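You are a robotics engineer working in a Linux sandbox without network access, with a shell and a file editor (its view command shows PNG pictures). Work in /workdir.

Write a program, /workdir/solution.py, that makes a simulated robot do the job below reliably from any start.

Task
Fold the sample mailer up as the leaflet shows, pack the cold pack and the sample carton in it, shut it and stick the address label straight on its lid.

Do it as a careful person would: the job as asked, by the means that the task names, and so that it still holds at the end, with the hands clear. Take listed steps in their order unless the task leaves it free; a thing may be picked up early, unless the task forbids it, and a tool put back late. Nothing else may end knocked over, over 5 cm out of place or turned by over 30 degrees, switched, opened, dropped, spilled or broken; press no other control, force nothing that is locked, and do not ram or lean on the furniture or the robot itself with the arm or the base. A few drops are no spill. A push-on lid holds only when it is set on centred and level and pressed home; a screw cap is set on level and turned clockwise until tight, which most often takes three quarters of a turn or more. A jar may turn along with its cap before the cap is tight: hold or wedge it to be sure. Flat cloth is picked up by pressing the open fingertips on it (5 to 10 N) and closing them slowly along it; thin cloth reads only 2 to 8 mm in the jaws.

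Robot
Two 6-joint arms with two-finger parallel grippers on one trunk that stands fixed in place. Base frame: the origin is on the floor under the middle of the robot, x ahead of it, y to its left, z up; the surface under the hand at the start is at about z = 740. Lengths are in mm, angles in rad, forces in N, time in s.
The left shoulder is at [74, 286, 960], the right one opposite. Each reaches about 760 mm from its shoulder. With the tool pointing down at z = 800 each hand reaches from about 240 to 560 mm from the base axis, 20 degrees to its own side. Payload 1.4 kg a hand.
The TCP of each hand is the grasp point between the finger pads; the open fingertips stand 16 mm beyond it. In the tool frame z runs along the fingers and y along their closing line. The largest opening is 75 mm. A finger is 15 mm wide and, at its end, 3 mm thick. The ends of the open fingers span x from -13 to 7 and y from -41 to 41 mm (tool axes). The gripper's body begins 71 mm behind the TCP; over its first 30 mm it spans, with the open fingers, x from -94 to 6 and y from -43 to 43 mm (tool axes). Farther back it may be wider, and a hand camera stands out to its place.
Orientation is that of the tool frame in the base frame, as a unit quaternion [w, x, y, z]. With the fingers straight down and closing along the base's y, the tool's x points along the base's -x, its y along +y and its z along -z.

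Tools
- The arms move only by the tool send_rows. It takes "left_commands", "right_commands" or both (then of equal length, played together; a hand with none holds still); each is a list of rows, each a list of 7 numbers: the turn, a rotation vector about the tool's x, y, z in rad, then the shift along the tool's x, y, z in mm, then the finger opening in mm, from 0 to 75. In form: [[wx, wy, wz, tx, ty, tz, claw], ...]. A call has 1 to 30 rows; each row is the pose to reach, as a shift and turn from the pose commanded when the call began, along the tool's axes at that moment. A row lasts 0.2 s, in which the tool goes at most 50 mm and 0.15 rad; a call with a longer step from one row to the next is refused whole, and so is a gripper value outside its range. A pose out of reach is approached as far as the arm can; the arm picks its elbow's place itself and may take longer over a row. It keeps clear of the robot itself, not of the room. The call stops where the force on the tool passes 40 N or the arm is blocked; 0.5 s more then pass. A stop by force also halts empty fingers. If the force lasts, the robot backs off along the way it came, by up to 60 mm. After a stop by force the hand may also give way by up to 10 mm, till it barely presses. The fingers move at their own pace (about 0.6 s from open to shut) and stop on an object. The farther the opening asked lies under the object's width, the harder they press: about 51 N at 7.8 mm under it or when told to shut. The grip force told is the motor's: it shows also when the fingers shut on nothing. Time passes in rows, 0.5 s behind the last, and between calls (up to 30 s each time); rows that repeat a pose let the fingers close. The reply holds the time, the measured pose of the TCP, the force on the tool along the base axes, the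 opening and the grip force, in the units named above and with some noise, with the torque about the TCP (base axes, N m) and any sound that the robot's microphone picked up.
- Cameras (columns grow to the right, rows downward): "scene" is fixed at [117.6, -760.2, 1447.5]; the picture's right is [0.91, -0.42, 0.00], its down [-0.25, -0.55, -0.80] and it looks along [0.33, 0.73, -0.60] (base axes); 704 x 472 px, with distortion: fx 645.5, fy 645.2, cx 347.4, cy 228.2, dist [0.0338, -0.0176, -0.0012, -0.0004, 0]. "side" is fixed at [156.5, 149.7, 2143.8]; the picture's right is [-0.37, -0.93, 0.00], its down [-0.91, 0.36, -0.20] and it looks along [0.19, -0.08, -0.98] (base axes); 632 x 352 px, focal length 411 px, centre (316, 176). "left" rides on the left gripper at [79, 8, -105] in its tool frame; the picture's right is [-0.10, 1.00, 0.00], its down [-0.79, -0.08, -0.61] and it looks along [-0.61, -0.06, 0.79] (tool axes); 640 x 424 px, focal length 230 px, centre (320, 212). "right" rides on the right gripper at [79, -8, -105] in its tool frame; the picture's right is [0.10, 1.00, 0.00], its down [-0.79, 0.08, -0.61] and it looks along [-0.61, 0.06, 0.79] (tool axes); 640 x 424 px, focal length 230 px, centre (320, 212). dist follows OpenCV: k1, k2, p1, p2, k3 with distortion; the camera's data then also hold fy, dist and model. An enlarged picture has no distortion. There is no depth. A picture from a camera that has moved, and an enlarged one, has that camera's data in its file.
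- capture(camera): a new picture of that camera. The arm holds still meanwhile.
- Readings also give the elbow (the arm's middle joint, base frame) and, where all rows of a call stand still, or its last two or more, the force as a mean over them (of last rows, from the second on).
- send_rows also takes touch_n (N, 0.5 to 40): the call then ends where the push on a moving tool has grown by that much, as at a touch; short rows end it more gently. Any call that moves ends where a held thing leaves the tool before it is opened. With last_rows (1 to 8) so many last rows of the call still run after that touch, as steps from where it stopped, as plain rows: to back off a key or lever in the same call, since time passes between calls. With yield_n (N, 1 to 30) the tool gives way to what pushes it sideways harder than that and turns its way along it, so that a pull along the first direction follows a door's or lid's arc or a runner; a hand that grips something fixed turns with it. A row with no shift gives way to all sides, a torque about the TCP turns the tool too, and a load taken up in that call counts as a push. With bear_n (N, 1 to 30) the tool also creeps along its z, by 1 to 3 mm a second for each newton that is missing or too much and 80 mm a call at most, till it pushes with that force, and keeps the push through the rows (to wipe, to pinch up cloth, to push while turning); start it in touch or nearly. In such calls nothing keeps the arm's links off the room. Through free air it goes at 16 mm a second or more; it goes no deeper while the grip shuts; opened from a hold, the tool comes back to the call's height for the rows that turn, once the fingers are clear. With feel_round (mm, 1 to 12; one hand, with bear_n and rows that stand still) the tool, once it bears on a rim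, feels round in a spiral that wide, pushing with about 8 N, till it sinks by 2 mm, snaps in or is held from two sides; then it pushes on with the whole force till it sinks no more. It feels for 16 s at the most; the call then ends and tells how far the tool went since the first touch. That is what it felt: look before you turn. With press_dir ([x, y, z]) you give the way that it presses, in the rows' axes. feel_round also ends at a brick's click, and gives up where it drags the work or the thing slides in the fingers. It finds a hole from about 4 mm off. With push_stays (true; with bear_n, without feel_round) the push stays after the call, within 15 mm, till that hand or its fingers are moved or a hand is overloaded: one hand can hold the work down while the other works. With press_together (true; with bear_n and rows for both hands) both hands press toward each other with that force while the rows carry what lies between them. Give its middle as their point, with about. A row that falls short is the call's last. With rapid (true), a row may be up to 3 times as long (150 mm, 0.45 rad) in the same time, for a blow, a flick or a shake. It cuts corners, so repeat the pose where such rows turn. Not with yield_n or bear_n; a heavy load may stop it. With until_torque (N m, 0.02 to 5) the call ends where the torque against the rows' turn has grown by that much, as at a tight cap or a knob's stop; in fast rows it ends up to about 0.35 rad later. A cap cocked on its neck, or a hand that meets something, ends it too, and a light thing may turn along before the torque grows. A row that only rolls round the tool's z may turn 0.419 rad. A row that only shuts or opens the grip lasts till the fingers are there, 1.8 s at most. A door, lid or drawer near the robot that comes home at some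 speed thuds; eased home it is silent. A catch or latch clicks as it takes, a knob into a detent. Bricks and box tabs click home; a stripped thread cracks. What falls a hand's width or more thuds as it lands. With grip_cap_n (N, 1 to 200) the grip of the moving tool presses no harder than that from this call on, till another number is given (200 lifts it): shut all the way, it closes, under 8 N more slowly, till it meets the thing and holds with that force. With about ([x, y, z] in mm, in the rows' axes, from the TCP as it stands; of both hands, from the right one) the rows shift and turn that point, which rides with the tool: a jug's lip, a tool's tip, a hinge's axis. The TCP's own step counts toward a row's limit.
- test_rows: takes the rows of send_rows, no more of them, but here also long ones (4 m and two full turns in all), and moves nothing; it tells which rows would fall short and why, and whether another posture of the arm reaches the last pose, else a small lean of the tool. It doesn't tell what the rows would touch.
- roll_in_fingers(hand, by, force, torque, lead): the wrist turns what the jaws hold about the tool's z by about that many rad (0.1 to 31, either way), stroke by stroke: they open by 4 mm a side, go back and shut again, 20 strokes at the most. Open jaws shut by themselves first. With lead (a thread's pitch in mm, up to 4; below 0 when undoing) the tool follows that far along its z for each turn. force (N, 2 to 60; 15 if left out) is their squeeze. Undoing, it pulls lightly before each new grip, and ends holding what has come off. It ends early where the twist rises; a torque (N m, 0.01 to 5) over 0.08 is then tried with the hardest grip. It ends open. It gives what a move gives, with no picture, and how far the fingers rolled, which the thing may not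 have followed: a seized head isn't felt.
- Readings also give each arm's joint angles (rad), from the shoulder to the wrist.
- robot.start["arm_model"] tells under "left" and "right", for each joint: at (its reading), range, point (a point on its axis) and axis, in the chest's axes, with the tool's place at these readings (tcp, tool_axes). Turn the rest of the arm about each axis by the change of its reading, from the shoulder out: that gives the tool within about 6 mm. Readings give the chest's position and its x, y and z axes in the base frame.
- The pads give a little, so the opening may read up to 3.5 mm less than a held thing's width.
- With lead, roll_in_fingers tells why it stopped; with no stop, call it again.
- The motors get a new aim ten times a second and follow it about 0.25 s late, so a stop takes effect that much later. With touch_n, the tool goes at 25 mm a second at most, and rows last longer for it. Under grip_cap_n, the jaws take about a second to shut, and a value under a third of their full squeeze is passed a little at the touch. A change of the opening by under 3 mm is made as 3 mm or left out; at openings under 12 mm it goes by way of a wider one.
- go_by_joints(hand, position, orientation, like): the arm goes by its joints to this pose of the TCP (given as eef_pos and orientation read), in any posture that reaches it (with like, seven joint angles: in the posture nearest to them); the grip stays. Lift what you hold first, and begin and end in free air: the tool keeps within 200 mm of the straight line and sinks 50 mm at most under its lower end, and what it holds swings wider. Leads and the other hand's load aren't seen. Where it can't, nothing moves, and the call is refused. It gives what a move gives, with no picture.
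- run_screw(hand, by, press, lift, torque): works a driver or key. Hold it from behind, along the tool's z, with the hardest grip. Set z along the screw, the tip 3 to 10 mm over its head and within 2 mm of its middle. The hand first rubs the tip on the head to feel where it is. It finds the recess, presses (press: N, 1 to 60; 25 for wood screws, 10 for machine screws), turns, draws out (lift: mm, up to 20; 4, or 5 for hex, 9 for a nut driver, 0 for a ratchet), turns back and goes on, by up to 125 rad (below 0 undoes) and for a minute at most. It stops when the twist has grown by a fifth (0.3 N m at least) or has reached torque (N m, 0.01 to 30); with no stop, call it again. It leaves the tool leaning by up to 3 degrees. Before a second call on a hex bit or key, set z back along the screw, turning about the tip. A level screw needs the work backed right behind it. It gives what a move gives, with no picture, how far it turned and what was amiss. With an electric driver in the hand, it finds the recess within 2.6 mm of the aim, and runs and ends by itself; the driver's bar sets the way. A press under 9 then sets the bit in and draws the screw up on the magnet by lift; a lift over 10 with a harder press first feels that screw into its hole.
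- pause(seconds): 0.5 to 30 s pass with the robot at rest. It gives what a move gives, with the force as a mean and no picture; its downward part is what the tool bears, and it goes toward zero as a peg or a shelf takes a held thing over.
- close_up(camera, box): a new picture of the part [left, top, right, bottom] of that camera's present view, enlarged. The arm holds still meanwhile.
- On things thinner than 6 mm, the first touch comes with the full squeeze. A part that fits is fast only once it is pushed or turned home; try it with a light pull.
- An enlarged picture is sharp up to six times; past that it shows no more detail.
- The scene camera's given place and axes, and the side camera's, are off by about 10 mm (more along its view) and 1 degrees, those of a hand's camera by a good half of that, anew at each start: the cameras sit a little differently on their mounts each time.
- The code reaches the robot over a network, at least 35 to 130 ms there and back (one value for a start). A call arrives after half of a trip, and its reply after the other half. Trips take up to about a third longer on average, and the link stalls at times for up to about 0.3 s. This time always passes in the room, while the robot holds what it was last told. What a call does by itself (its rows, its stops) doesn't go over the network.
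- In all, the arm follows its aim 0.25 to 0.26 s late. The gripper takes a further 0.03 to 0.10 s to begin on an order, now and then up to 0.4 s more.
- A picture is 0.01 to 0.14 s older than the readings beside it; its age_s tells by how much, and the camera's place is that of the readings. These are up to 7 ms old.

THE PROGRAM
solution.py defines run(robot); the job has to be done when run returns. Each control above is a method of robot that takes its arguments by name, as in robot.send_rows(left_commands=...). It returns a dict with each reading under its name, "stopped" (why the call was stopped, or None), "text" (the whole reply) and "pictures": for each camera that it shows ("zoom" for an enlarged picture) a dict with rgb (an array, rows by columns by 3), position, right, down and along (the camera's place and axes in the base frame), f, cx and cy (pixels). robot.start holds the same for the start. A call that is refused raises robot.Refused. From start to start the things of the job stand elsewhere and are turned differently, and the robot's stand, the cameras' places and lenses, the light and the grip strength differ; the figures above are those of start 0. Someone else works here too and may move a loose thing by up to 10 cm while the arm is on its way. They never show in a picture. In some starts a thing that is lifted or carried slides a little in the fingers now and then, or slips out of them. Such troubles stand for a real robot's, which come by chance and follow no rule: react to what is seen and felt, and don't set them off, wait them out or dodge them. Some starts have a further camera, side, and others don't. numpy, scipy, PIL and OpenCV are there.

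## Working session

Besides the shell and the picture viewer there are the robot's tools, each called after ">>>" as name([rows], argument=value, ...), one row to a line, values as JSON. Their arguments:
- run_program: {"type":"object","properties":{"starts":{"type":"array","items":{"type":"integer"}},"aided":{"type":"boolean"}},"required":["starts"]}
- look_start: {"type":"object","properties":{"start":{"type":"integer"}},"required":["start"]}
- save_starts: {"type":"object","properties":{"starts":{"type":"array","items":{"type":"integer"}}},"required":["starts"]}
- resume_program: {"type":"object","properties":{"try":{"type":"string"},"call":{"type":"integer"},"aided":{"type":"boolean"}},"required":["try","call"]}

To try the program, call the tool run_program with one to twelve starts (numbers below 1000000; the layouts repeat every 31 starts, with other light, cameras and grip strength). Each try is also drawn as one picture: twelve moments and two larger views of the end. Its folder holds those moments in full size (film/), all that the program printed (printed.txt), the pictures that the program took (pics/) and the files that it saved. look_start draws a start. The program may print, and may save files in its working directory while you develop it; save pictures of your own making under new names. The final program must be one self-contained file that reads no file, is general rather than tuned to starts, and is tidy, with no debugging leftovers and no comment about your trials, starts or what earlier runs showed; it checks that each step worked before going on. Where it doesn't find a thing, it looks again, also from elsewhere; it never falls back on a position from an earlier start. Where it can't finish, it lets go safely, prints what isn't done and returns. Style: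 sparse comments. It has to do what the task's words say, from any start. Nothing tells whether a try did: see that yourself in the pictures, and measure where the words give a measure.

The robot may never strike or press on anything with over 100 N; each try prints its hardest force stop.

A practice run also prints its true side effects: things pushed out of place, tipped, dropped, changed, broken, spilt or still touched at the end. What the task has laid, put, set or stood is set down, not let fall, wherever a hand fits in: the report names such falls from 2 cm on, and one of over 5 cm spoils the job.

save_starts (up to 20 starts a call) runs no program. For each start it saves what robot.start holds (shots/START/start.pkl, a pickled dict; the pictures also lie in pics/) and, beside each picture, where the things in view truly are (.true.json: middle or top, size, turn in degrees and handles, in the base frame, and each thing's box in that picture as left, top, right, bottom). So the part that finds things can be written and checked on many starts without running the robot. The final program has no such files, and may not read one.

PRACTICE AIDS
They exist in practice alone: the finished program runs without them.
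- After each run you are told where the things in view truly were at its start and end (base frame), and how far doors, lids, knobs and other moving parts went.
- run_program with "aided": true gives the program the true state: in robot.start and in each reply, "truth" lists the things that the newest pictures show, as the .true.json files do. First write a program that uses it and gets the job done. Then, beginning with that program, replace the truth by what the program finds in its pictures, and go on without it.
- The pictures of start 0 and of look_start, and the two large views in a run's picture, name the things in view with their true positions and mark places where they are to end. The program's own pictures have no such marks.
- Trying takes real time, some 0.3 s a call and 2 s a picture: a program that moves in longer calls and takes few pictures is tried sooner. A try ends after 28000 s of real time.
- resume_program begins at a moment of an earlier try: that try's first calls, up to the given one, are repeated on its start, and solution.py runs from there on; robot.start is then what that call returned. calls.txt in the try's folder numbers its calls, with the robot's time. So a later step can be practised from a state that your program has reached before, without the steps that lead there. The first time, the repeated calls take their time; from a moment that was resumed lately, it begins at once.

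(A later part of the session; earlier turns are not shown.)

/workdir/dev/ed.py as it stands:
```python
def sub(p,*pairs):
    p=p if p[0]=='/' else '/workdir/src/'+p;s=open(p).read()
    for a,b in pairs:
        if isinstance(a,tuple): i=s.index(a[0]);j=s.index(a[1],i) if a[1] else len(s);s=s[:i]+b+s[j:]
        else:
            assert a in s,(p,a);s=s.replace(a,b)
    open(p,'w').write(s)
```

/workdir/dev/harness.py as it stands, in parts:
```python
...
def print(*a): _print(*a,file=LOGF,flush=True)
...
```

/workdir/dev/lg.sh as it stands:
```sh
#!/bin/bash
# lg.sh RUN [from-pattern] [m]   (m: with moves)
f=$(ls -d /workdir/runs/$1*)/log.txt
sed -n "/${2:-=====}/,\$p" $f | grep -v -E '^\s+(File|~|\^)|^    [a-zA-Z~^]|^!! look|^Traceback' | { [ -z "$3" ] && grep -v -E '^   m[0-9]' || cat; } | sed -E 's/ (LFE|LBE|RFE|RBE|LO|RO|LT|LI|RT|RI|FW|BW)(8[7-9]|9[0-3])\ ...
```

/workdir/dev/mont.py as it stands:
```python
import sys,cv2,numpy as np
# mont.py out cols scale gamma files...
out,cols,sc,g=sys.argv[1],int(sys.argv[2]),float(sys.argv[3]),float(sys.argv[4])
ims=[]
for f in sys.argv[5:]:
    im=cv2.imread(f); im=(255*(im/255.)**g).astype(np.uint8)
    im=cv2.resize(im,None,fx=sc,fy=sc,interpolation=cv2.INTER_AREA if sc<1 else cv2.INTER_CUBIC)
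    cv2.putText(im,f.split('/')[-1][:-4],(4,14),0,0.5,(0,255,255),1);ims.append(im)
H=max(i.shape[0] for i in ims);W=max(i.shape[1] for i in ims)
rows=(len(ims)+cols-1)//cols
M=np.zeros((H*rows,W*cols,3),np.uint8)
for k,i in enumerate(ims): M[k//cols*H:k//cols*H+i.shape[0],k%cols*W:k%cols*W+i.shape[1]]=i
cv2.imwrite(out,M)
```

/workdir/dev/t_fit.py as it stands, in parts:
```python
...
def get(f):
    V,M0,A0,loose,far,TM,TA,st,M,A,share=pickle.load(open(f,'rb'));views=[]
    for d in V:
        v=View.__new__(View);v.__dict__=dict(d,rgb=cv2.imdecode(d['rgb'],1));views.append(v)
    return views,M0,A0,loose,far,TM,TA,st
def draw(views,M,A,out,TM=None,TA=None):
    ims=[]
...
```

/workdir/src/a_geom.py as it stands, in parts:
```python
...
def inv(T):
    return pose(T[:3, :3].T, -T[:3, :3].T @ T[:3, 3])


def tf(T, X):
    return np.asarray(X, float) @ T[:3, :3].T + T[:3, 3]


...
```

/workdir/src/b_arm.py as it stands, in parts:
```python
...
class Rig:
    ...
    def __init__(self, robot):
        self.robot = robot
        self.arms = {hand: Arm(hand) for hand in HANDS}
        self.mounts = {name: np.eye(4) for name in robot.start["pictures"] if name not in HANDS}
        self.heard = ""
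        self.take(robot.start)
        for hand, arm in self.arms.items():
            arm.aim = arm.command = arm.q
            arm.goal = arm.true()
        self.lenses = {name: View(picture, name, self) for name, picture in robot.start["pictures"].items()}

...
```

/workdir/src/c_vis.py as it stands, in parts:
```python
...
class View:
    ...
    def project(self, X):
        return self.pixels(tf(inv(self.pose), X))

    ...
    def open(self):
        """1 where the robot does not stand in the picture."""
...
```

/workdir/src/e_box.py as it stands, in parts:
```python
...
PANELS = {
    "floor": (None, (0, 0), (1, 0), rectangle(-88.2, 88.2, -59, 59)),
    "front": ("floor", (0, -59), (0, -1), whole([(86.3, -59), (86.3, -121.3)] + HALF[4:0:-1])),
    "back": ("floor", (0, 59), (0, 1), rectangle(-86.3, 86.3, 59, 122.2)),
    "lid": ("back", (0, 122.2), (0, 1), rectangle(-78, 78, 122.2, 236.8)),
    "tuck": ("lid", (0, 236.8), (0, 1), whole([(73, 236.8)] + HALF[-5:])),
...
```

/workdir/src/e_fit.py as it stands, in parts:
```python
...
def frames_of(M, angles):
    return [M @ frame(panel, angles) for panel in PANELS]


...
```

```bash
cd /workdir; dev/lg.sh 085_start27 "> raise_back" m | grep -v "lookout\|fold_ear [rl] " | cut -c1-135 | head -62; echo; dev/lg.sh 085_start0 "> raise_back" | cut -c1-150 | head -16
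```

```text
> raise_back 210
 m211 raise_back l [-175 122 30] lag [2 -3 6] F [0 0 0] g0 dq [-2 12 -1 -23 -30 17] 
 m212 raise_back l [-115 122 4] lag [-2 1 3] F [0 0 0] g0 dq [0 -43 19 -27 18 19] 
 m213 raise_back l [-64 122 7] lag [8 -7 2] F [2 0 1] g0 dq [29 -45 14 -23 -15 21] 
 m214 raise_back l [-66 120 24] lag [1 -2 9] F [0 -1 2] g0 dq [1 -58 23 -12 -79 31] 
 m215 raise_back l [-66 106 45] lag [4 -2 14] F [0 -3 2] g0 dq [12 -58 23 1 -125 40] 
 m216 raise_back l [-66 79 60] lag [9 4 16] F [0 -6 1] g0 dq [38 -48 24 11 -86 31] 
 m217 raise_back l [-66 54 62] lag [6 3 9] F [2 -7 -1] g0 dq [44 -28 36 86 -42 -7] 
 m218 raise_back l [-66 43 59] lag [7 -3 7] F [2 -6 -2] g0 dq [44 -13 38 105 -42 -14] 
 m219 raise_back l [-66 43 59] lag [7 -3 7] F [2 -6 -2] g0 dq [44 -12 36 105 -42 -14] 
 m220 release_back l [-206 125 100] lag [0 -4 -4] F [0 0 0] g0 dq [-4 -25 -19 37 19 -18] 
 m221 release_back r [-58 -25 73] lag [-2 -6 -1] F [0 0 0] g0 dq [-6 -25 -18 36 -24 -4] 
 look 227 release_back share 0.82 moved (-2.1 0.8 -0.2) err (-1.5 0.9 0.3) | LBE17
> push_away 227
> crease_back 227
 m228 crease_back l [-489 -176 200] lag [-1 1 0] F [0 0 0] g60 dq [-6 -21 14 13 14 15] 
 m229 crease_back r [-184 0 48] lag [2 -2 2] F [0 0 0] g0 dq [0 18 3 -5 14 19] 
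 m230 crease_back r [-184 0 15] lag [3 1 2] F [0 0 0] g0 dq [9 17 4 -21 -22 13] 
 m231 crease_back r [-184 0 3] lag [5 3 5] F [0 0 -28] g0 dq [9 123 67 47 98 -16] 
 m232 crease_back l [-186 125 41] lag [-1 -2 6] F [0 0 0] g0 dq [-1 2 8 -32 -31 21] 
 m233 crease_back l [-66 125 41] lag [1 -1 2] F [0 0 0] g0 dq [4 -45 31 -46 17 31] 
 m234 crease_back l [-66 74 61] lag [2 6 8] F [0 -3 -1] g0 dq [15 -39 17 12 0 5] 
 m235 crease_back l [-66 45 60] lag [1 3 7] F [0 -4 -2] g0 dq [17 -23 31 76 5 -21] 
 m236 crease_back l [-66 24 50] lag [3 0 7] F [1 -3 -3] g0 dq [17 -19 36 76 18 -19] 
 m237 crease_back l [-66 10 34] lag [5 -1 3] F [1 -7 -17] g0 dq [36 77 73 168 171 -73] 
 m238 crease_back l [-66 8 30] lag [5 -1 3] F [2 -8 -21] g0 dq [38 97 85 227 207 -87] 
 m239 crease_back l [-66 6 27] lag [5 0 2] F [2 -8 -25] g0 dq [41 116 95 240 260 -99] 
 m240 crease_back l [-66 6 27] lag [5 1 4] F [2 -8 -25] g0 dq [37 116 95 233 248 -94] 
 m241 release_back l [-206 101 118] lag [2 -6 -3] F [0 0 0] g0 dq [-1 -24 -24 50 20 -29] 
 m242 release_back r [-184 0 73] lag [0 -4 0] F [0 0 0] g0 dq [6 -24 -19 27 -16 9] 
 look 248 release_back share 0.84 moved (0.0 -4.2 1.0) err (-0.7 0.5 0.2) | BW83 LBE-10 RBE-14
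> take_front 248
 m249 take_front r [-448 -165 200] lag [1 -1 0] F [0 0 0] g60 dq [-5 -27 19 11 13 15] 
 m250 take_front l [-99 -123 73] lag [4 0 3] F [0 0 0] g38 dq [10 -17 5 -19 14 -14] 
 m251 take_front l [-52 -98 13] lag [-3 -3 -2] F [0 0 0] g38 dq [6 11 -20 -10 12 11] 
 m252 take_front l [-52 -69 24] lag [-17 2 -11] F [0 0 -4] g3 dq [-12 6 -1 99 29 -15] 
 m253 take_front l [-52 -59 26] lag [-16 -4 -12] F [0 0 -6] g3 dq [-9 51 10 85 60 -30] 
 look 258 raise_walls share 0.81 moved (13.5 3.4 -0.3) err (-1.9 0.4 -0.1) | BW78 LBE-10
CK 4 call 258 pics 79
===== 4 folding the ears in
 m259 move_on r [-435 -166 200] lag [-1 0 -1] F [0 0 0] g60 dq [-7 -14 11 13 14 11] 
 m260 move_on l [-204 -51 38] lag [-6 -5 -2] F [0 0 -12] g3 dq [-10 14 16 47 82 -3] 
 look 265 move_on share 0.73 moved (9.3 6.3 -1.2) err (0.1 -0.1 -0.3) | BW73 LBE-10
 m266 move_on r [-585 -169 200] lag [0 0 1] F [0 0 0] g60 dq [-8 -23 10 17 11 11] 
 m267 move_on l [-59 -68 40] lag [-4 -2 2] F [0 0 -12] g3 dq [-8 14 32 37 115 27] 
 look 272 move_on share 0.83 moved (0.6 1.8 1.1) err (-1.9 0.2 0.1) | BW73 LBE-10
> fold_ear_right_back 272
 look 284 fold_ear share 0.83 moved (-0.8 0.2 0.3) err (-2.1 0.0 0.2) | BW63 LBE-10
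> fold_ear_right_front 284
 look 296 fold_ear share 0.83 moved (-0.2 -0.1 0.1) err (-2.1 -0.6 -0.1) | BW63 LBE-10
> right_back 296
 m297 right_back r [-172 109 38] lag [1 3 7] F [0 0 0] g0 dq [-7 23 5 -22 -31 18] 
 m298 right_back r [-62 109 28] lag [10 -9 -3] F [0 0 0] g0 dq [32 36 -30 -14 19 22] 
 m299 right_back r [-172 109 38] lag [2 -2 -1] F [0 0 0] g0 dq [-1 -36 -24 21 -25 -21] 
 look 304 right_back share 0.84 moved (-4.3 2.2 1.8) err (-1.5 -0.5 -0.0) | BW64 LBE-10
!! miss right_back something is in the right hand's way
> right_back 304
 m305 right_back r [-172 109 38] lag [3 2 6] F [0 0 0] g0 dq [-3 27 -4 -11 -30 19] 
 m306 right_back r [-62 109 28] lag [13 -10 -3] F [0 0 0] g0 dq [36 15 17 -53 22 33] 
 m307 right_back r [-172 109 38] lag [3 -3 0] F [0 0 0] g0 dq [0 -41 -14 16 -30 -21] 
 look 312 right_back share 0.82 moved (-3.5 2.1 1.2) err (-1.5 -0.0 0.2) | BW63 LBE-10
!! miss right_back something is in the right hand's way

> raise_back 159
 look 176 release_back share 0.87 moved (0.1 3.2 -2.0) err (-0.7 0.6 0.2) | LBE10
> push_away 176
> crease_back 176
 look 197 release_back share 0.88 moved (-0.0 -0.3 -0.1) err (-0.8 0.6 -0.1) | LBE-10 RBE-14
> take_front 197
 look 207 raise_walls share 0.84 moved (12.1 0.0 -0.4) err (-1.6 -0.1 0.2) | BW80 LBE-10
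CK 4 call 207 pics 70
===== 4 folding the ears in
 look 214 move_on share 0.85 moved (5.8 -3.3 -0.7) err (-1.2 -0.9 0.2) | BW76 LBE-10
> fold_ear_right_back 214
 look 226 fold_ear share 0.83 moved (-0.2 -0.9 -0.5) err (-1.2 -0.8 0.1) | BW67 LBE-10
> fold_ear_right_front 226
 look 238 fold_ear share 0.82 moved (-0.8 -0.1 -0.2) err (-1.6 0.1 0.2) | BW67 LBE-10
> right_back 238
 look 246 right_back share 0.81 moved (-4.4 2.3 1.7) err (-0.5 0.5 0.2) | BW67 LBE-10
```

```bash
cd /workdir; python dev/t_fit.py runs/085_start20/look139.pkl show; cp tmp/m.png tmp/m1.png; python dev/t_fit.py runs/085_start8/look178.pkl show; cp tmp/m.png tmp/m2.png; python dev/mont.py tmp/m.png 2 0.66 1 tmp/m1.png tmp/m2.png; grep -n "def mask" -B1 -A26 src/c_vis.py; grep -n "def open" -A18 src/c_vis.py
```

```text
085/139 lever_back 0.49 (0.2 1.0 -0.1) 
085/178 push_away 0.55 (-0.4 -25.8 -0.0) 
52-
53:    def mask(self, colour, level=0.52):
54-        r, g, b = np.moveaxis(cv2.GaussianBlur(self.rgb.astype(np.float32), (0, 0), 0.8), -1, 0)
55-        card = (r - b > 0.3 * r) & (r > 30) & (g > b) & (r > g)
56-        if colour == "white":
57-            least = np.minimum(r, b)
58-            return ((least > level * max(170, np.percentile(least, 99.7))) & ~card).astype(np.float32)
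59-        return (card if colour == "card" else (b - r > 0.42 * b) & (b > 50)).astype(np.float32)
60-
61-
62-def sample(image, uv):
63-    points = np.clip(uv, -1e4, 1e4).reshape(-1, 2).astype(np.float32)
64-    grid = np.resize(points, (len(points) // 256 + 1, 256, 2))
65-    values = cv2.remap(image, grid, None, cv2.INTER_LINEAR)
66-    return values.reshape(-1, *image.shape[2:])[:len(points)].reshape(uv.shape[:-1] + image.shape[2:])
67-
68-
69-def rectangle(x0, x1, y0, y1):
70-    return np.array([(x0, y0), (x0, y1), (x1, y1), (x1, y0)], float)
71-
72-
73-# The mailer's frame: origin under the middle of its floor, x to the right, y toward the lid.
74-HALF = [(0, -110.4), (4.2, -111.2), (7.8, -113.5), (10.2, -117.1), (11, -121.3), (86.3, -121.3), (86.3, -119.4),
75-        (115.1, -117.4), (140.4, -103.5), (140.4, -65.8), (138, -62), (141, -60.3), (152.8, -60.3), (152.8, -56),
76-        (220.1, -52.8), (220.1, -43), (222, -41), (222, -20), (220.1, -18.5), (220.1, 18.5), (222, 20), (222, 41),
77-        (220.1, 43), (220.1, 52.8), (152.8, 56), (152.8, 60.3), (141, 60.3), (138, 62), (140.4, 65.8),
78-        (140.4, 103.5), (115.1, 117.4), (86.3, 119.4), (86.3, 121.8), (82, 123.5), (86, 125.3), (94, 128.7),
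79-        (104, 135.7), (114.2, 146.2), (123.8, 159.3), (131.8, 172.4), (131.8, 210.2), (78.4, 229.6), (78.3, 235.6),
42:    def open(self):
43-        """1 where the robot does not stand in the picture."""
44-        mask = np.ones(self.rgb.shape[:2], np.float32)
45-        lattice = np.stack(np.meshgrid(*[np.linspace(-1, 1, 6)] * 3), -1).reshape(-1, 3)
46-        for F, half in self.robot:
47-            X = tf(inv(F @ self.pose), lattice * half)
48-            if (X[:, 2] > 8).any() and (abs(tf(F, self.pose[:3, 3])) > half + 8).any():
49-                corners = np.clip(self.pixels(X[X[:, 2] > 8]), -3e4, 3e4).astype(np.int32)
50-                cv2.fillConvexPoly(mask, cv2.convexHull(corners), 0)
51-        return mask
52-
53-    def mask(self, colour, level=0.52):
54-        r, g, b = np.moveaxis(cv2.GaussianBlur(self.rgb.astype(np.float32), (0, 0), 0.8), -1, 0)
55-        card = (r - b > 0.3 * r) & (r > 30) & (g > b) & (r > g)
56-        if colour == "white":
57-            least = np.minimum(r, b)
58-            return ((least > level * max(170, np.percentile(least, 99.7))) & ~card).astype(np.float32)
59-        return (card if colour == "card" else (b - r > 0.42 * b) & (b > 50)).astype(np.float32)
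60-
```

View /workdir/tmp/m.png

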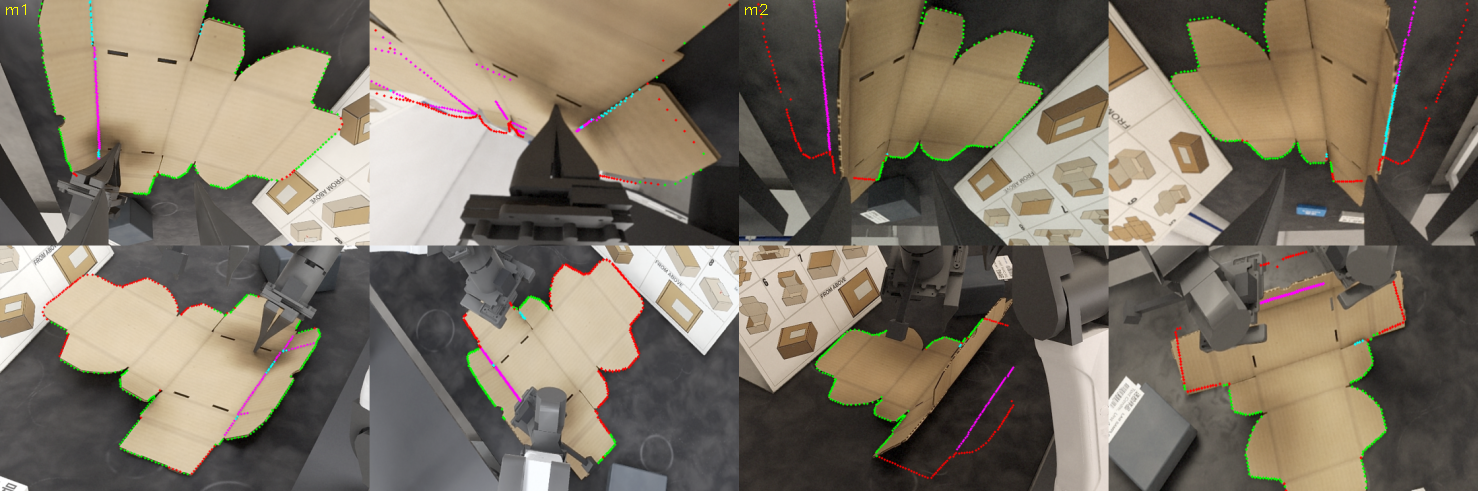

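```bash
cd /workdir; cat > tmp/s1.py <<'E'
import sys;sys.path.insert(0,'/workdir/dev')
from t_fit import *
rows=[]
for f in sorted(glob.glob('runs/08[35]_*/look*.pkl'))[::5]:
    views,M0,A0,loose,far,TM,TA,st=get(f)
    if TM is None: continue
    A={**A0,**TA}
    for v in views:
        m=np.zeros(v.rgb.shape[:2],np.uint8)
        for F,(_,_,_,o) in zip(frames_of(TM,A),PANELS.values()):
            X=tf(F,np.c_[o,0*o[:,0]]);Z=tf(inv(v.pose),X)[:,2]
            if Z.min()>10: cv2.fillPoly(m,[np.int32(np.clip(v.project(X),-3e4,3e4))],1)
        op=cv2.erode(v.open(),np.ones((15,15)))>0
        ins=(cv2.erode(m,np.ones((21,21)))>0)&op;out=(cv2.dilate(m,np.ones((41,41)))==0)
        r,g,b=np.moveaxis(cv2.GaussianBlur(v.rgb.astype(np.float32),(0,0),0.8),-1,0);q=(r-b)/(r+1e-3)
        if ins.sum()>2000 and (out&(r>30)).sum()>2000: rows.append((f[5:16].split('/')[0],v.name,*np.percentile(q[ins],(3,50)),np.median(r[ins]),*np.percentile(q[out&(r>30)],(50,85))))
import collections
D=collections.defaultdict(list)
for r in rows: D[r[0][4:],r[1]].append(r[2:])
for k,v in D.items(): v=np.array(v);print(*k,len(v),'card p3 %.2f med %.2f..%.2f r %.0f | rest med %.2f p85 %.2f'%(v[:,0].min(),v[:,1].min(),v[:,1].max(),v[:,2].max(),v[:,3].max(),np.median(v[:,4])))
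E
python tmp/s1.py; grep -n 'mask(' src/*.py | cut -c1-140
```

```text
start0 left 6 card p3 0.40 med 0.43..0.53 r 199 | rest med 0.18 p85 0.23
start0 right 6 card p3 0.39 med 0.45..0.63 r 194 | rest med 0.15 p85 0.21
start0 scene 6 card p3 0.38 med 0.40..0.50 r 187 | rest med 0.12 p85 0.18
start0 side 6 card p3 0.11 med 0.40..0.49 r 185 | rest med 0.12 p85 0.15
start12 left 2 card p3 0.39 med 0.42..0.45 r 194 | rest med 0.15 p85 0.19
start12 right 2 card p3 0.41 med 0.48..0.49 r 155 | rest med 0.16 p85 0.23
start12 scene 2 card p3 0.16 med 0.45..0.50 r 176 | rest med 0.19 p85 0.25
start12 side 2 card p3 0.33 med 0.36..0.40 r 175 | rest med 0.03 p85 0.08
start20 left 7 card p3 0.32 med 0.35..0.43 r 190 | rest med 0.09 p85 0.14
start20 right 7 card p3 0.29 med 0.36..0.50 r 182 | rest med 0.09 p85 0.13
start20 scene 7 card p3 0.27 med 0.31..0.49 r 203 | rest med 0.03 p85 0.05
start20 side 7 card p3 -0.05 med 0.28..0.33 r 189 | rest med -0.04 p85 0.00
start27 left 4 card p3 0.34 med 0.39..0.47 r 194 | rest med 0.11 p85 0.14
start27 right 4 card p3 0.32 med 0.41..0.44 r 176 | rest med 0.07 p85 0.15
start27 scene 4 card p3 0.26 med 0.35..0.46 r 183 | rest med 0.05 p85 0.09
start27 side 4 card p3 0.14 med 0.42..0.48 r 201 | rest med 0.15 p85 0.18
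start8 left 2 card p3 0.39 med 0.46..0.49 r 152 | rest med 0.12 p85 0.20
start8 right 2 card p3 0.44 med 0.53..0.56 r 172 | rest med 0.19 p85 0.24
start8 scene 2 card p3 0.48 med 0.52..0.56 r 167 | rest med 0.22 p85 0.25
start8 side 2 card p3 0.40 med 0.48..0.49 r 159 | rest med 0.17 p85 0.18
src/c_vis.py:53:    def mask(self, colour, level=0.52):
src/c_vis.py:125:    seen = np.max([sample(v.mask("card"), v.project(grid)) for v in views], 0)
src/c_vis.py:180:    found, card = [], view.mask("card")
src/c_vis.py:221:        mask = (sample(view.mask(colour, level), pixels) > 0.5).astype(np.uint8)
src/c_vis.py:245:        shown = view.open() * (1 - cv2.dilate(view.mask("card"), np.ones((3, 3))))
src/c_vis.py:252:    return find_straight_edge(views, [v.mask("white") for v in views], (570, 900, -500, 600), 400, 21)
src/e_fit.py:29:        self.card, self.open = view.mask("card"), view.open()
```

```bash
cd /workdir; sed -n 1,41p src/c_vis.py; sed -n 108,150p src/c_vis.py; sed -n 170,257p src/c_vis.py; cat dev/t_items.py | head -30
```

```text
# ---------------------------------------------------------------- pictures

class View:
    """A picture with its camera, which stands where the calibration puts it."""

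    def __init__(self, picture, name, rig):
        self.name, self.rgb, self.size = name, picture["rgb"], picture["rgb"].shape[1::-1]
        self.focal = vec(picture["f"], picture.get("fy", picture["f"]))
        self.centre = vec(picture["cx"], picture["cy"]) - 0.5
        self.dist = picture.get("dist")
        U, _, V = np.linalg.svd(np.stack([picture[k] for k in ("right", "down", "along")], 1))
        self.told = pose(U @ V, picture["position"])
        self.robot = [BEAM] + rig.arms["left"].solids() + rig.arms["right"].solids()
        if name in HANDS:
            arm = rig.arms[name]
            self.q = inverse(name, self.told @ inv(camera_mount(name)))
            self.q = arm.q if self.q is None else self.q
            self.sense, self.gap = arm.sense.copy(), arm.gap
            self.pose = arm.true(self.q) @ arm.mount
        else:
            self.pose = rig.mounts[name] @ self.told

    def pixels(self, X):
        """Pixels of points given in the camera's frame."""
        p = X[..., :2] / np.maximum(X[..., 2:], 1e-3)
        if self.dist is not None:
            k1, k2, p1, p2, k3 = self.dist
            x, y = p[..., 0], p[..., 1]
            r = np.minimum(x * x + y * y, 1.5)
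            g = 1 + r * (k1 + r * (k2 + r * k3))
            p = np.stack([x * g + 2 * p1 * x * y + p2 * (r + 2 * x * x), y * g + p1 * (r + 2 * y * y) + 2 * p2 * x * y], -1)
        return p * self.focal + self.centre

    def project(self, X):
        return self.pixels(tf(inv(self.pose), X))

    def inside(self, uv, border=0):
        w, h = self.size
        return (uv[..., 0] > border) & (uv[..., 0] < w - 1 - border) & (uv[..., 1] > border) & (uv[..., 1] < h - 1 - border)

    seen = np.pad(seen.astype(np.float32), half)
    options = []
    for yaw in yaws:
        shape = np.zeros((2 * half + 1,) * 2, np.float32)
        cv2.fillPoly(shape, [np.round(outline @ rz(yaw)[:2, :2].T / cell + half).astype(np.int32)], 1)
        rim = cv2.dilate(shape, np.ones((9, 9), np.uint8)) - shape
        scores = cv2.matchTemplate(seen, shape / shape.sum() - rim / max(shape.sum(), rim.sum()), cv2.TM_CCORR)
        if near is not None:
            scores -= np.linalg.norm(grid[..., :2] - near[:2, 3], axis=-1) > 130
        _, score, _, (i, j) = cv2.minMaxLoc(scores)
        options.append((score, flat(*grid[j, i, :2], yaw)))
    return best(options)


def search_blank(views, near=None):
    """The share of the flat blank that shows by the card's colour, and its rough pose."""
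    grid = table_grid(0, 900, -500, 600, 5, TABLE + CARD)
    seen = np.max([sample(v.mask("card"), v.project(grid)) for v in views], 0)
    return match(seen, grid, OUTLINE, range(0, 360, 3) if near is None else yaw_of(near) + np.arange(-30, 31, 3), near)


def fit_blank(view, M, reaches=(30, 20, 12, 8, 5, 3, 3)):
    """Fits the flat blank's edges: its pose in the camera's frame, the fit's weight matrix, the edges matched."""
    P, D = edge_points([OUTLINE] + SLOTS)
    P, N, D = np.c_[P, np.full(len(P), CARD)], np.c_[D[:, 1], -D[:, 0], 0 * D[:, 0]], np.c_[D, 0 * D[:, 0]]
    rgb = view.rgb.astype(np.float32)
    red, tint = cv2.GaussianBlur(rgb[..., 0], (0, 0), 0.7), cv2.GaussianBlur(rgb[..., 0] - rgb[..., 2], (0, 0), 1)
    CM, rows = inv(view.pose) @ M, np.arange(len(P))
    for reach in reaches:
        u = view.pixels(tf(CM, P))
        n = (view.pixels(tf(CM, P + D)) - u) @ [[0, -1], [1, 0]]
        n *= (np.sign(np.sum(n * (view.pixels(tf(CM, P + N)) - u), 1)) / (np.linalg.norm(n, axis=1) + 1e-9))[:, None]
        s = np.arange(-reach - 3, reach + 3.01, 0.5)
        a, c = (sample(image, u[:, None] + n[:, None] * s[:, None]) for image in (red, tint))
        drop = (a[:, 4:-8] - a[:, 8:-4]) * (c[:, :-12] > 0.22 * a[:, :-12])
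        s = s[6:-6]
        k = np.argmax(drop * (1 - 0.3 * abs(s) / reach), 1)
        ok = view.inside(u, 4) & (drop[rows, k] > np.maximum(10, 0.2 * a[rows, k])) & (k > 0) & (k < len(s) - 1)
        if ok.sum() < 30:
            return CM, None, 0
        k = np.clip(k, 1, len(s) - 2)
        before, peak, after = drop[rows, k - 1], drop[rows, k], drop[rows, k + 1]
        found = u + n * (s[k] + 0.25 * np.clip((before - after) / np.minimum(before - 2 * peak + after, -1e-3), -2, 2))[:, None]
    middle = tf(T, (0, 40, 0))
    return flat(*middle[:2], yaw_of(T)) @ shift(0, -40, 0)


def finger_ends(gap):
    return np.array([(5.5, s * (gap / 2 + 1.6), -0.8) for s in (-1, 1)])


def find_finger_ends(view, mount):
    """The pixels of the two open fingers' ends where they stand out against card, else None."""
    found, card = [], view.mask("card")
    for u, v in np.round(view.pixels(tf(inv(mount), finger_ends(view.gap)))).astype(int):
        window = np.s_[v - 24:v + 24, u - 22:u + 22]
        red = cv2.resize(view.rgb[window][..., 0], None, fx=6, fy=6, interpolation=cv2.INTER_CUBIC)
        bright = np.median(red[np.kron(card[window], np.ones((6, 6))) > 0]) if card[window].mean() > 0.55 else 0
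        _, labels, stats, _ = cv2.connectedComponentsWithStats((red < (bright + np.percentile(red, 3)) / 2).astype(np.uint8))
        reaching = [k for k in range(1, len(stats)) if stats[k, 1] + stats[k, 3] == len(red) and stats[k, 3] > 40]
        if len(reaching) != 1 or stats[reaching[0], 1] < 18:
            return None
        top = stats[reaching[0], 1]
        if not 6 < np.sum(labels[top + 9] == reaching[0]) < 32:
            return None
        column = np.nonzero(labels[top + 6] == reaching[0])[0].mean()
        found.append(((column + 0.5) / 6 - 0.5 + u - 22, top / 6 - 0.5 + v - 24))
    return np.array(found)



# Each loose thing: its colour, its length and width, and the height of its middle over the table.
THINGS = {"cold pack": ("blue", 100, 54, 9), "sample carton": ("white", 96, 52, 9.5), "address label": ("white", 90, 44, 76)}


def corners_of(name):
    _, length, width, height = THINGS[name]
    return np.array([(*p, z) for p in rectangle(-length / 2, length / 2, -width / 2, width / 2) for z in (-1, 1)]) * (1, 1, height % 76)


def bounds(points):
    """The smallest rectangle round points: its pose, with x along it, and its sides."""
    middle, sides, angle = cv2.minAreaRect(np.float32(points))
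    return flat(*middle, wrap(angle + 90 * (sides[1] > sides[0]), 180), 0), np.sort(sides)[::-1]


def sighting(view, name, near=None):
    """The pose of the patch with the thing's colour and size: in the plane of near, else on its side of the table."""
    colour, _, _, height = THINGS[name]
    plane = shift(0, 0, TABLE + height) if near is None else near
    region = (-90, 90, -70, 70) if near is not None else (150, 820, -620, -20) if height > 50 else (150, 820, -60, 760)
    grid, eye = table_grid(*region, 1, 0), tf(inv(plane), view.pose[:3, 3])
    pixels, disc = view.project(tf(plane, grid)), cv2.getStructuringElement(cv2.MORPH_ELLIPSE, (13, 13))
    for level in (0.52, 0.7):
        mask = (sample(view.mask(colour, level), pixels) > 0.5).astype(np.uint8)
        mask = cv2.morphologyEx(cv2.morphologyEx(mask, cv2.MORPH_CLOSE, disc), cv2.MORPH_OPEN, disc)
        for contour in cv2.findContours(mask, cv2.RETR_EXTERNAL, cv2.CHAIN_APPROX_SIMPLE)[0]:
            seen, sides = bounds(contour[:, 0] + grid[0, 0, :2])
            T = seen
            for _ in range(3):
                X = tf(T, corners_of(name))
                drawn = tf(inv(seen), eye + (X - eye) * eye[2] / (eye[2] - X[:, 2:]))[:, :2]
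                top, whole = [np.array([P.min(0), P.max(0)]) for P in (drawn[1::2], drawn)]
                least, most = np.ptp(top, axis=0), np.ptp(whole, axis=0)
                lit = np.clip((sides - least) / (most - least + 0.1), 0, 1)
                T = T @ shift(*-(top + lit * (whole - top)).mean(0), 0)
            slack = 4 + 1.5 * np.linalg.norm(T[:3, 3] - eye) / view.focal[0]
            if max(*(least * (0.95, 1) - sides), *(sides - most)) < slack and cv2.contourArea(cv2.convexHull(contour)) > 0.8 * sides.prod():
                return plane @ T
    return None


def find_straight_edge(views, images, region, length, turn):
    """How clearly, and where, the images rise along the base's x over a straight stretch of the table's plane."""
    grid = table_grid(*region, 4, TABLE)
    total, count = 0, 0
    for view, image in zip(views, images):
        near, far = view.project(grid - (7, 0, 0)), view.project(grid + (7, 0, 0))
        shown = view.open() * (1 - cv2.dilate(view.mask("card"), np.ones((3, 3))))
        weight = (sample(shown, near) * sample(shown, far) > 0.99) * (tf(inv(view.pose), grid)[..., 2] > 50)
        total, count = total + weight * np.clip(sample(image, far) - sample(image, near), -1, 1), count + weight
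    return match(total / (count + 0.5), grid, rectangle(-4, 4, -length / 2, length / 2), np.arange(-turn, turn + 1, 1.5))


def find_leaflet(views):
    return find_straight_edge(views, [v.mask("white") for v in views], (570, 900, -500, 600), 400, 21)


def find_table_edge(views):
    darkness = [-4 * np.log(cv2.GaussianBlur(v.rgb.mean(-1, dtype=np.float32), (0, 0), 1) + 5) for v in views]
    return find_straight_edge(views, darkness, (130, 350, -450, 550), 900, 6)
import sys;sys.path.insert(0,'/workdir/dev')
from opt import *
import json
def truth(s):
    out={}
    for f in glob.glob(f'/workdir/shots/{s}/pics/*.true.json'):
        t=json.load(open(f))
        for x in (t if isinstance(t,list) else t['things']): out[x['name']]=x
    return out
if __name__=='__main__':
  room=Room()
  for s in range(31):
    t=truth(s);L=f'{s:2d} M'+str(t['sample mailer']['centre'][:2])+' %4.0f'%t['sample mailer']['yaw']
    for n in('cold pack','sample carton'):
        if n not in t: L+=' | ?';continue
        c=vec(*t[n]['centre']);y=t[n]['yaw'];d=c[:2]-shoulder('left')[:2];off=wrap(y-np.degrees(np.arctan2(d[1],d[0])),180)
        best=max((min(room.ease('left',[tool((*c[:2],742+z),y+f,tl) for z in(0,90)],75),1)-abs(tl-20)/1000,tl) for f in(0,180) for tl in(20,30,40))
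        L+=f" | {c[:2]} {t[n]['size']} r{np.linalg.norm(d):.0f} off{off:4.0f} {best[0]:5.2f} t{best[1]}"
    if 'address label' in t: L+=f" | {t['address label']['centre']} {t['address label']['yaw']}"
    print(L.replace('.0','').replace('. ',' ').replace('.]',']'))
```

```bash
cd /workdir; cat > tmp/e1.py <<'E'
import sys;sys.path.insert(0,'/workdir/dev')
from ed import sub
sub('c_vis.py',('''class View:
''','''def grey_gains(rgb):
    """Factors for a camera's colours that make the table and the robot look grey."""
    pixels = cv2.resize(rgb.astype(np.float32), (80, 50), interpolation=cv2.INTER_AREA).reshape(-1, 3) + 1
    warmth = np.log(pixels[:, 0] / pixels[:, 2])
    grey = np.percentile(warmth, 25)
    for _ in range(5):
        near = abs(warmth - grey) < 0.12
        grey = np.median(warmth[near])
    return np.median(pixels[near, 1:2] / pixels[near], 0)


class View:
'''),
('''        self.name, self.rgb, self.size = name, picture["rgb"], picture["rgb"].shape[1::-1]
''','''        self.name, self.size = name, picture["rgb"].shape[1::-1]
        self.rgb = np.clip(picture["rgb"] * rig.gains[name] + 0.5, 0, 255).astype(np.uint8)
'''),
('(r - b > 0.3 * r) & (r > 30)','(r - b > 0.19 * r) & (r > 30)'),
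('(c[:, :-12] > 0.22 * a[:, :-12])','(c[:, :-12] > 0.15 * a[:, :-12])'),
('(b - r > 0.42 * b)','(b - r > 0.45 * b)'))
sub('b_arm.py',('''        self.heard = ""
''','''        self.gains = {name: grey_gains(picture["rgb"]) for name, picture in robot.start["pictures"].items()}
        self.heard = ""
'''))
sub('/workdir/dev/t_fit.py',("views.append(v)\n","""views.append(v)
        if int(f.split('/')[-2][:3])<86: v.rgb=np.clip(v.rgb*grey_gains(cv2.imread(f.rsplit('/',1)[0]+f'/pics/000_{v.name}.png')[:,:,::-1])+.5,0,255).astype(np.uint8)
"""))
E
python tmp/e1.py; python tmp/s1.py; python dev/t_fit.py runs/085_*/look*.pkl runs/083_start20/look*.pkl  2>&1 | grep -v "LBE-1[0-9]+2[0-9]([a-z0-9]*) *$" | cut -c1-150 | tail -14; cat dev/t_things.py | head -20; cat dev/t_find.py | head -20
```

```text
start0 left 6 card p3 0.29 med 0.33..0.44 r 182 | rest med 0.03 p85 0.09
start0 right 6 card p3 0.29 med 0.36..0.57 r 178 | rest med 0.01 p85 0.08
start0 scene 6 card p3 0.29 med 0.32..0.44 r 174 | rest med 0.00 p85 0.08
start0 side 6 card p3 -0.02 med 0.32..0.42 r 175 | rest med -0.01 p85 0.02
start12 left 2 card p3 0.31 med 0.34..0.38 r 179 | rest med 0.03 p85 0.08
start12 right 2 card p3 0.29 med 0.38..0.39 r 138 | rest med -0.02 p85 0.07
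start12 scene 2 card p3 -0.01 med 0.34..0.40 r 159 | rest med 0.02 p85 0.10
start12 side 2 card p3 0.31 med 0.34..0.38 r 172 | rest med -0.01 p85 0.04
start20 left 7 card p3 0.26 med 0.30..0.38 r 182 | rest med 0.02 p85 0.07
start20 right 7 card p3 0.25 med 0.32..0.47 r 175 | rest med 0.03 p85 0.07
start20 scene 7 card p3 0.27 med 0.30..0.48 r 200 | rest med 0.02 p85 0.04
start20 side 7 card p3 -0.04 med 0.29..0.34 r 190 | rest med -0.02 p85 0.02
start27 left 4 card p3 0.27 med 0.33..0.41 r 179 | rest med 0.02 p85 0.05
start27 right 4 card p3 0.28 med 0.38..0.40 r 166 | rest med 0.01 p85 0.10
start27 scene 4 card p3 0.23 med 0.32..0.43 r 176 | rest med 0.01 p85 0.06
start27 side 4 card p3 -0.02 med 0.31..0.39 r 177 | rest med -0.00 p85 0.03
start8 left 2 card p3 0.34 med 0.42..0.45 r 150 | rest med 0.05 p85 0.14
start8 right 2 card p3 0.33 med 0.43..0.48 r 157 | rest med 0.02 p85 0.08
start8 scene 2 card p3 0.35 med 0.40..0.45 r 148 | rest med 0.01 p85 0.06
start8 side 2 card p3 0.29 med 0.38..0.40 r 148 | rest med 0.01 p85 0.03
085/284 fold_ear 0.82 (-2.0 0.0 0.2) RBE89-5(from86)
085/178 push_away 0.15 (-6.7 -3.2 -5.9) 
083/319 move_on 0.76 (4.6 0.6 -0.0) 
083/389 roll_side 0.68 (0.8 -0.1 0.1) LI-1+97(from95) LT35+55(from89) LBE71+19(from91)
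083/427 roll_side 0.69 (0.8 -0.4 0.1) LI-0+96(from95) LT36+55(from91)
67 looks, bad 6 share min 0.15 median 0.80
import sys;sys.path.insert(0,'/workdir/dev')
from t_items import *
import pickle,time
for s in range(31):
    st=pickle.load(open(f'/workdir/shots/{s}/start.pkl','rb'));t=truth(s);rig=Rig(type('R',(),{'start':st}));t0=time.time()
    V=[View(p,k,rig) for k,p in st['pictures'].items()];o=f'{s:2d}'
    for n in THINGS:
        o+=' |'
        for v in V:
            for T in [T for T in [sighting(v,n)] if T is not None]:
                d=np.linalg.norm(T[:2,3]-t[n]['centre'][:2]);o+=f" {v.name[:2]}{d:.0f}/{wrap(yaw_of(T)-t[n]['yaw'],180):.0f}"
    print(o)
import pickle,json,time,glob
exec(''.join(open(f'/workdir/src/{n}.py').read() for n in('a_geom','b_arm','c_vis')))
def truth(s):
    return {t['name']:t for f in glob.glob(f'shots/{s}/pics/*.true.json') for t in json.load(open(f))['things']}
for s in range(31):
    st=pickle.load(open(f'shots/{s}/start.pkl','rb'));t=truth(s)['sample mailer'];t0=time.time()
    V=[View(p,k) for k,p in st['pictures'].items() if k!='side'];M,sc=search_blank(V)
    o=f"{s} {sc:.2f} {M[:2,3]-t['centre'][:2]} {wrap(yaw_of(M)-t['yaw']):.0f} {time.time()-t0:.1f}s"
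    for v in V: o+=f" {v.name}:{fit_blank(v,M)[2]}"
    print(o)
```

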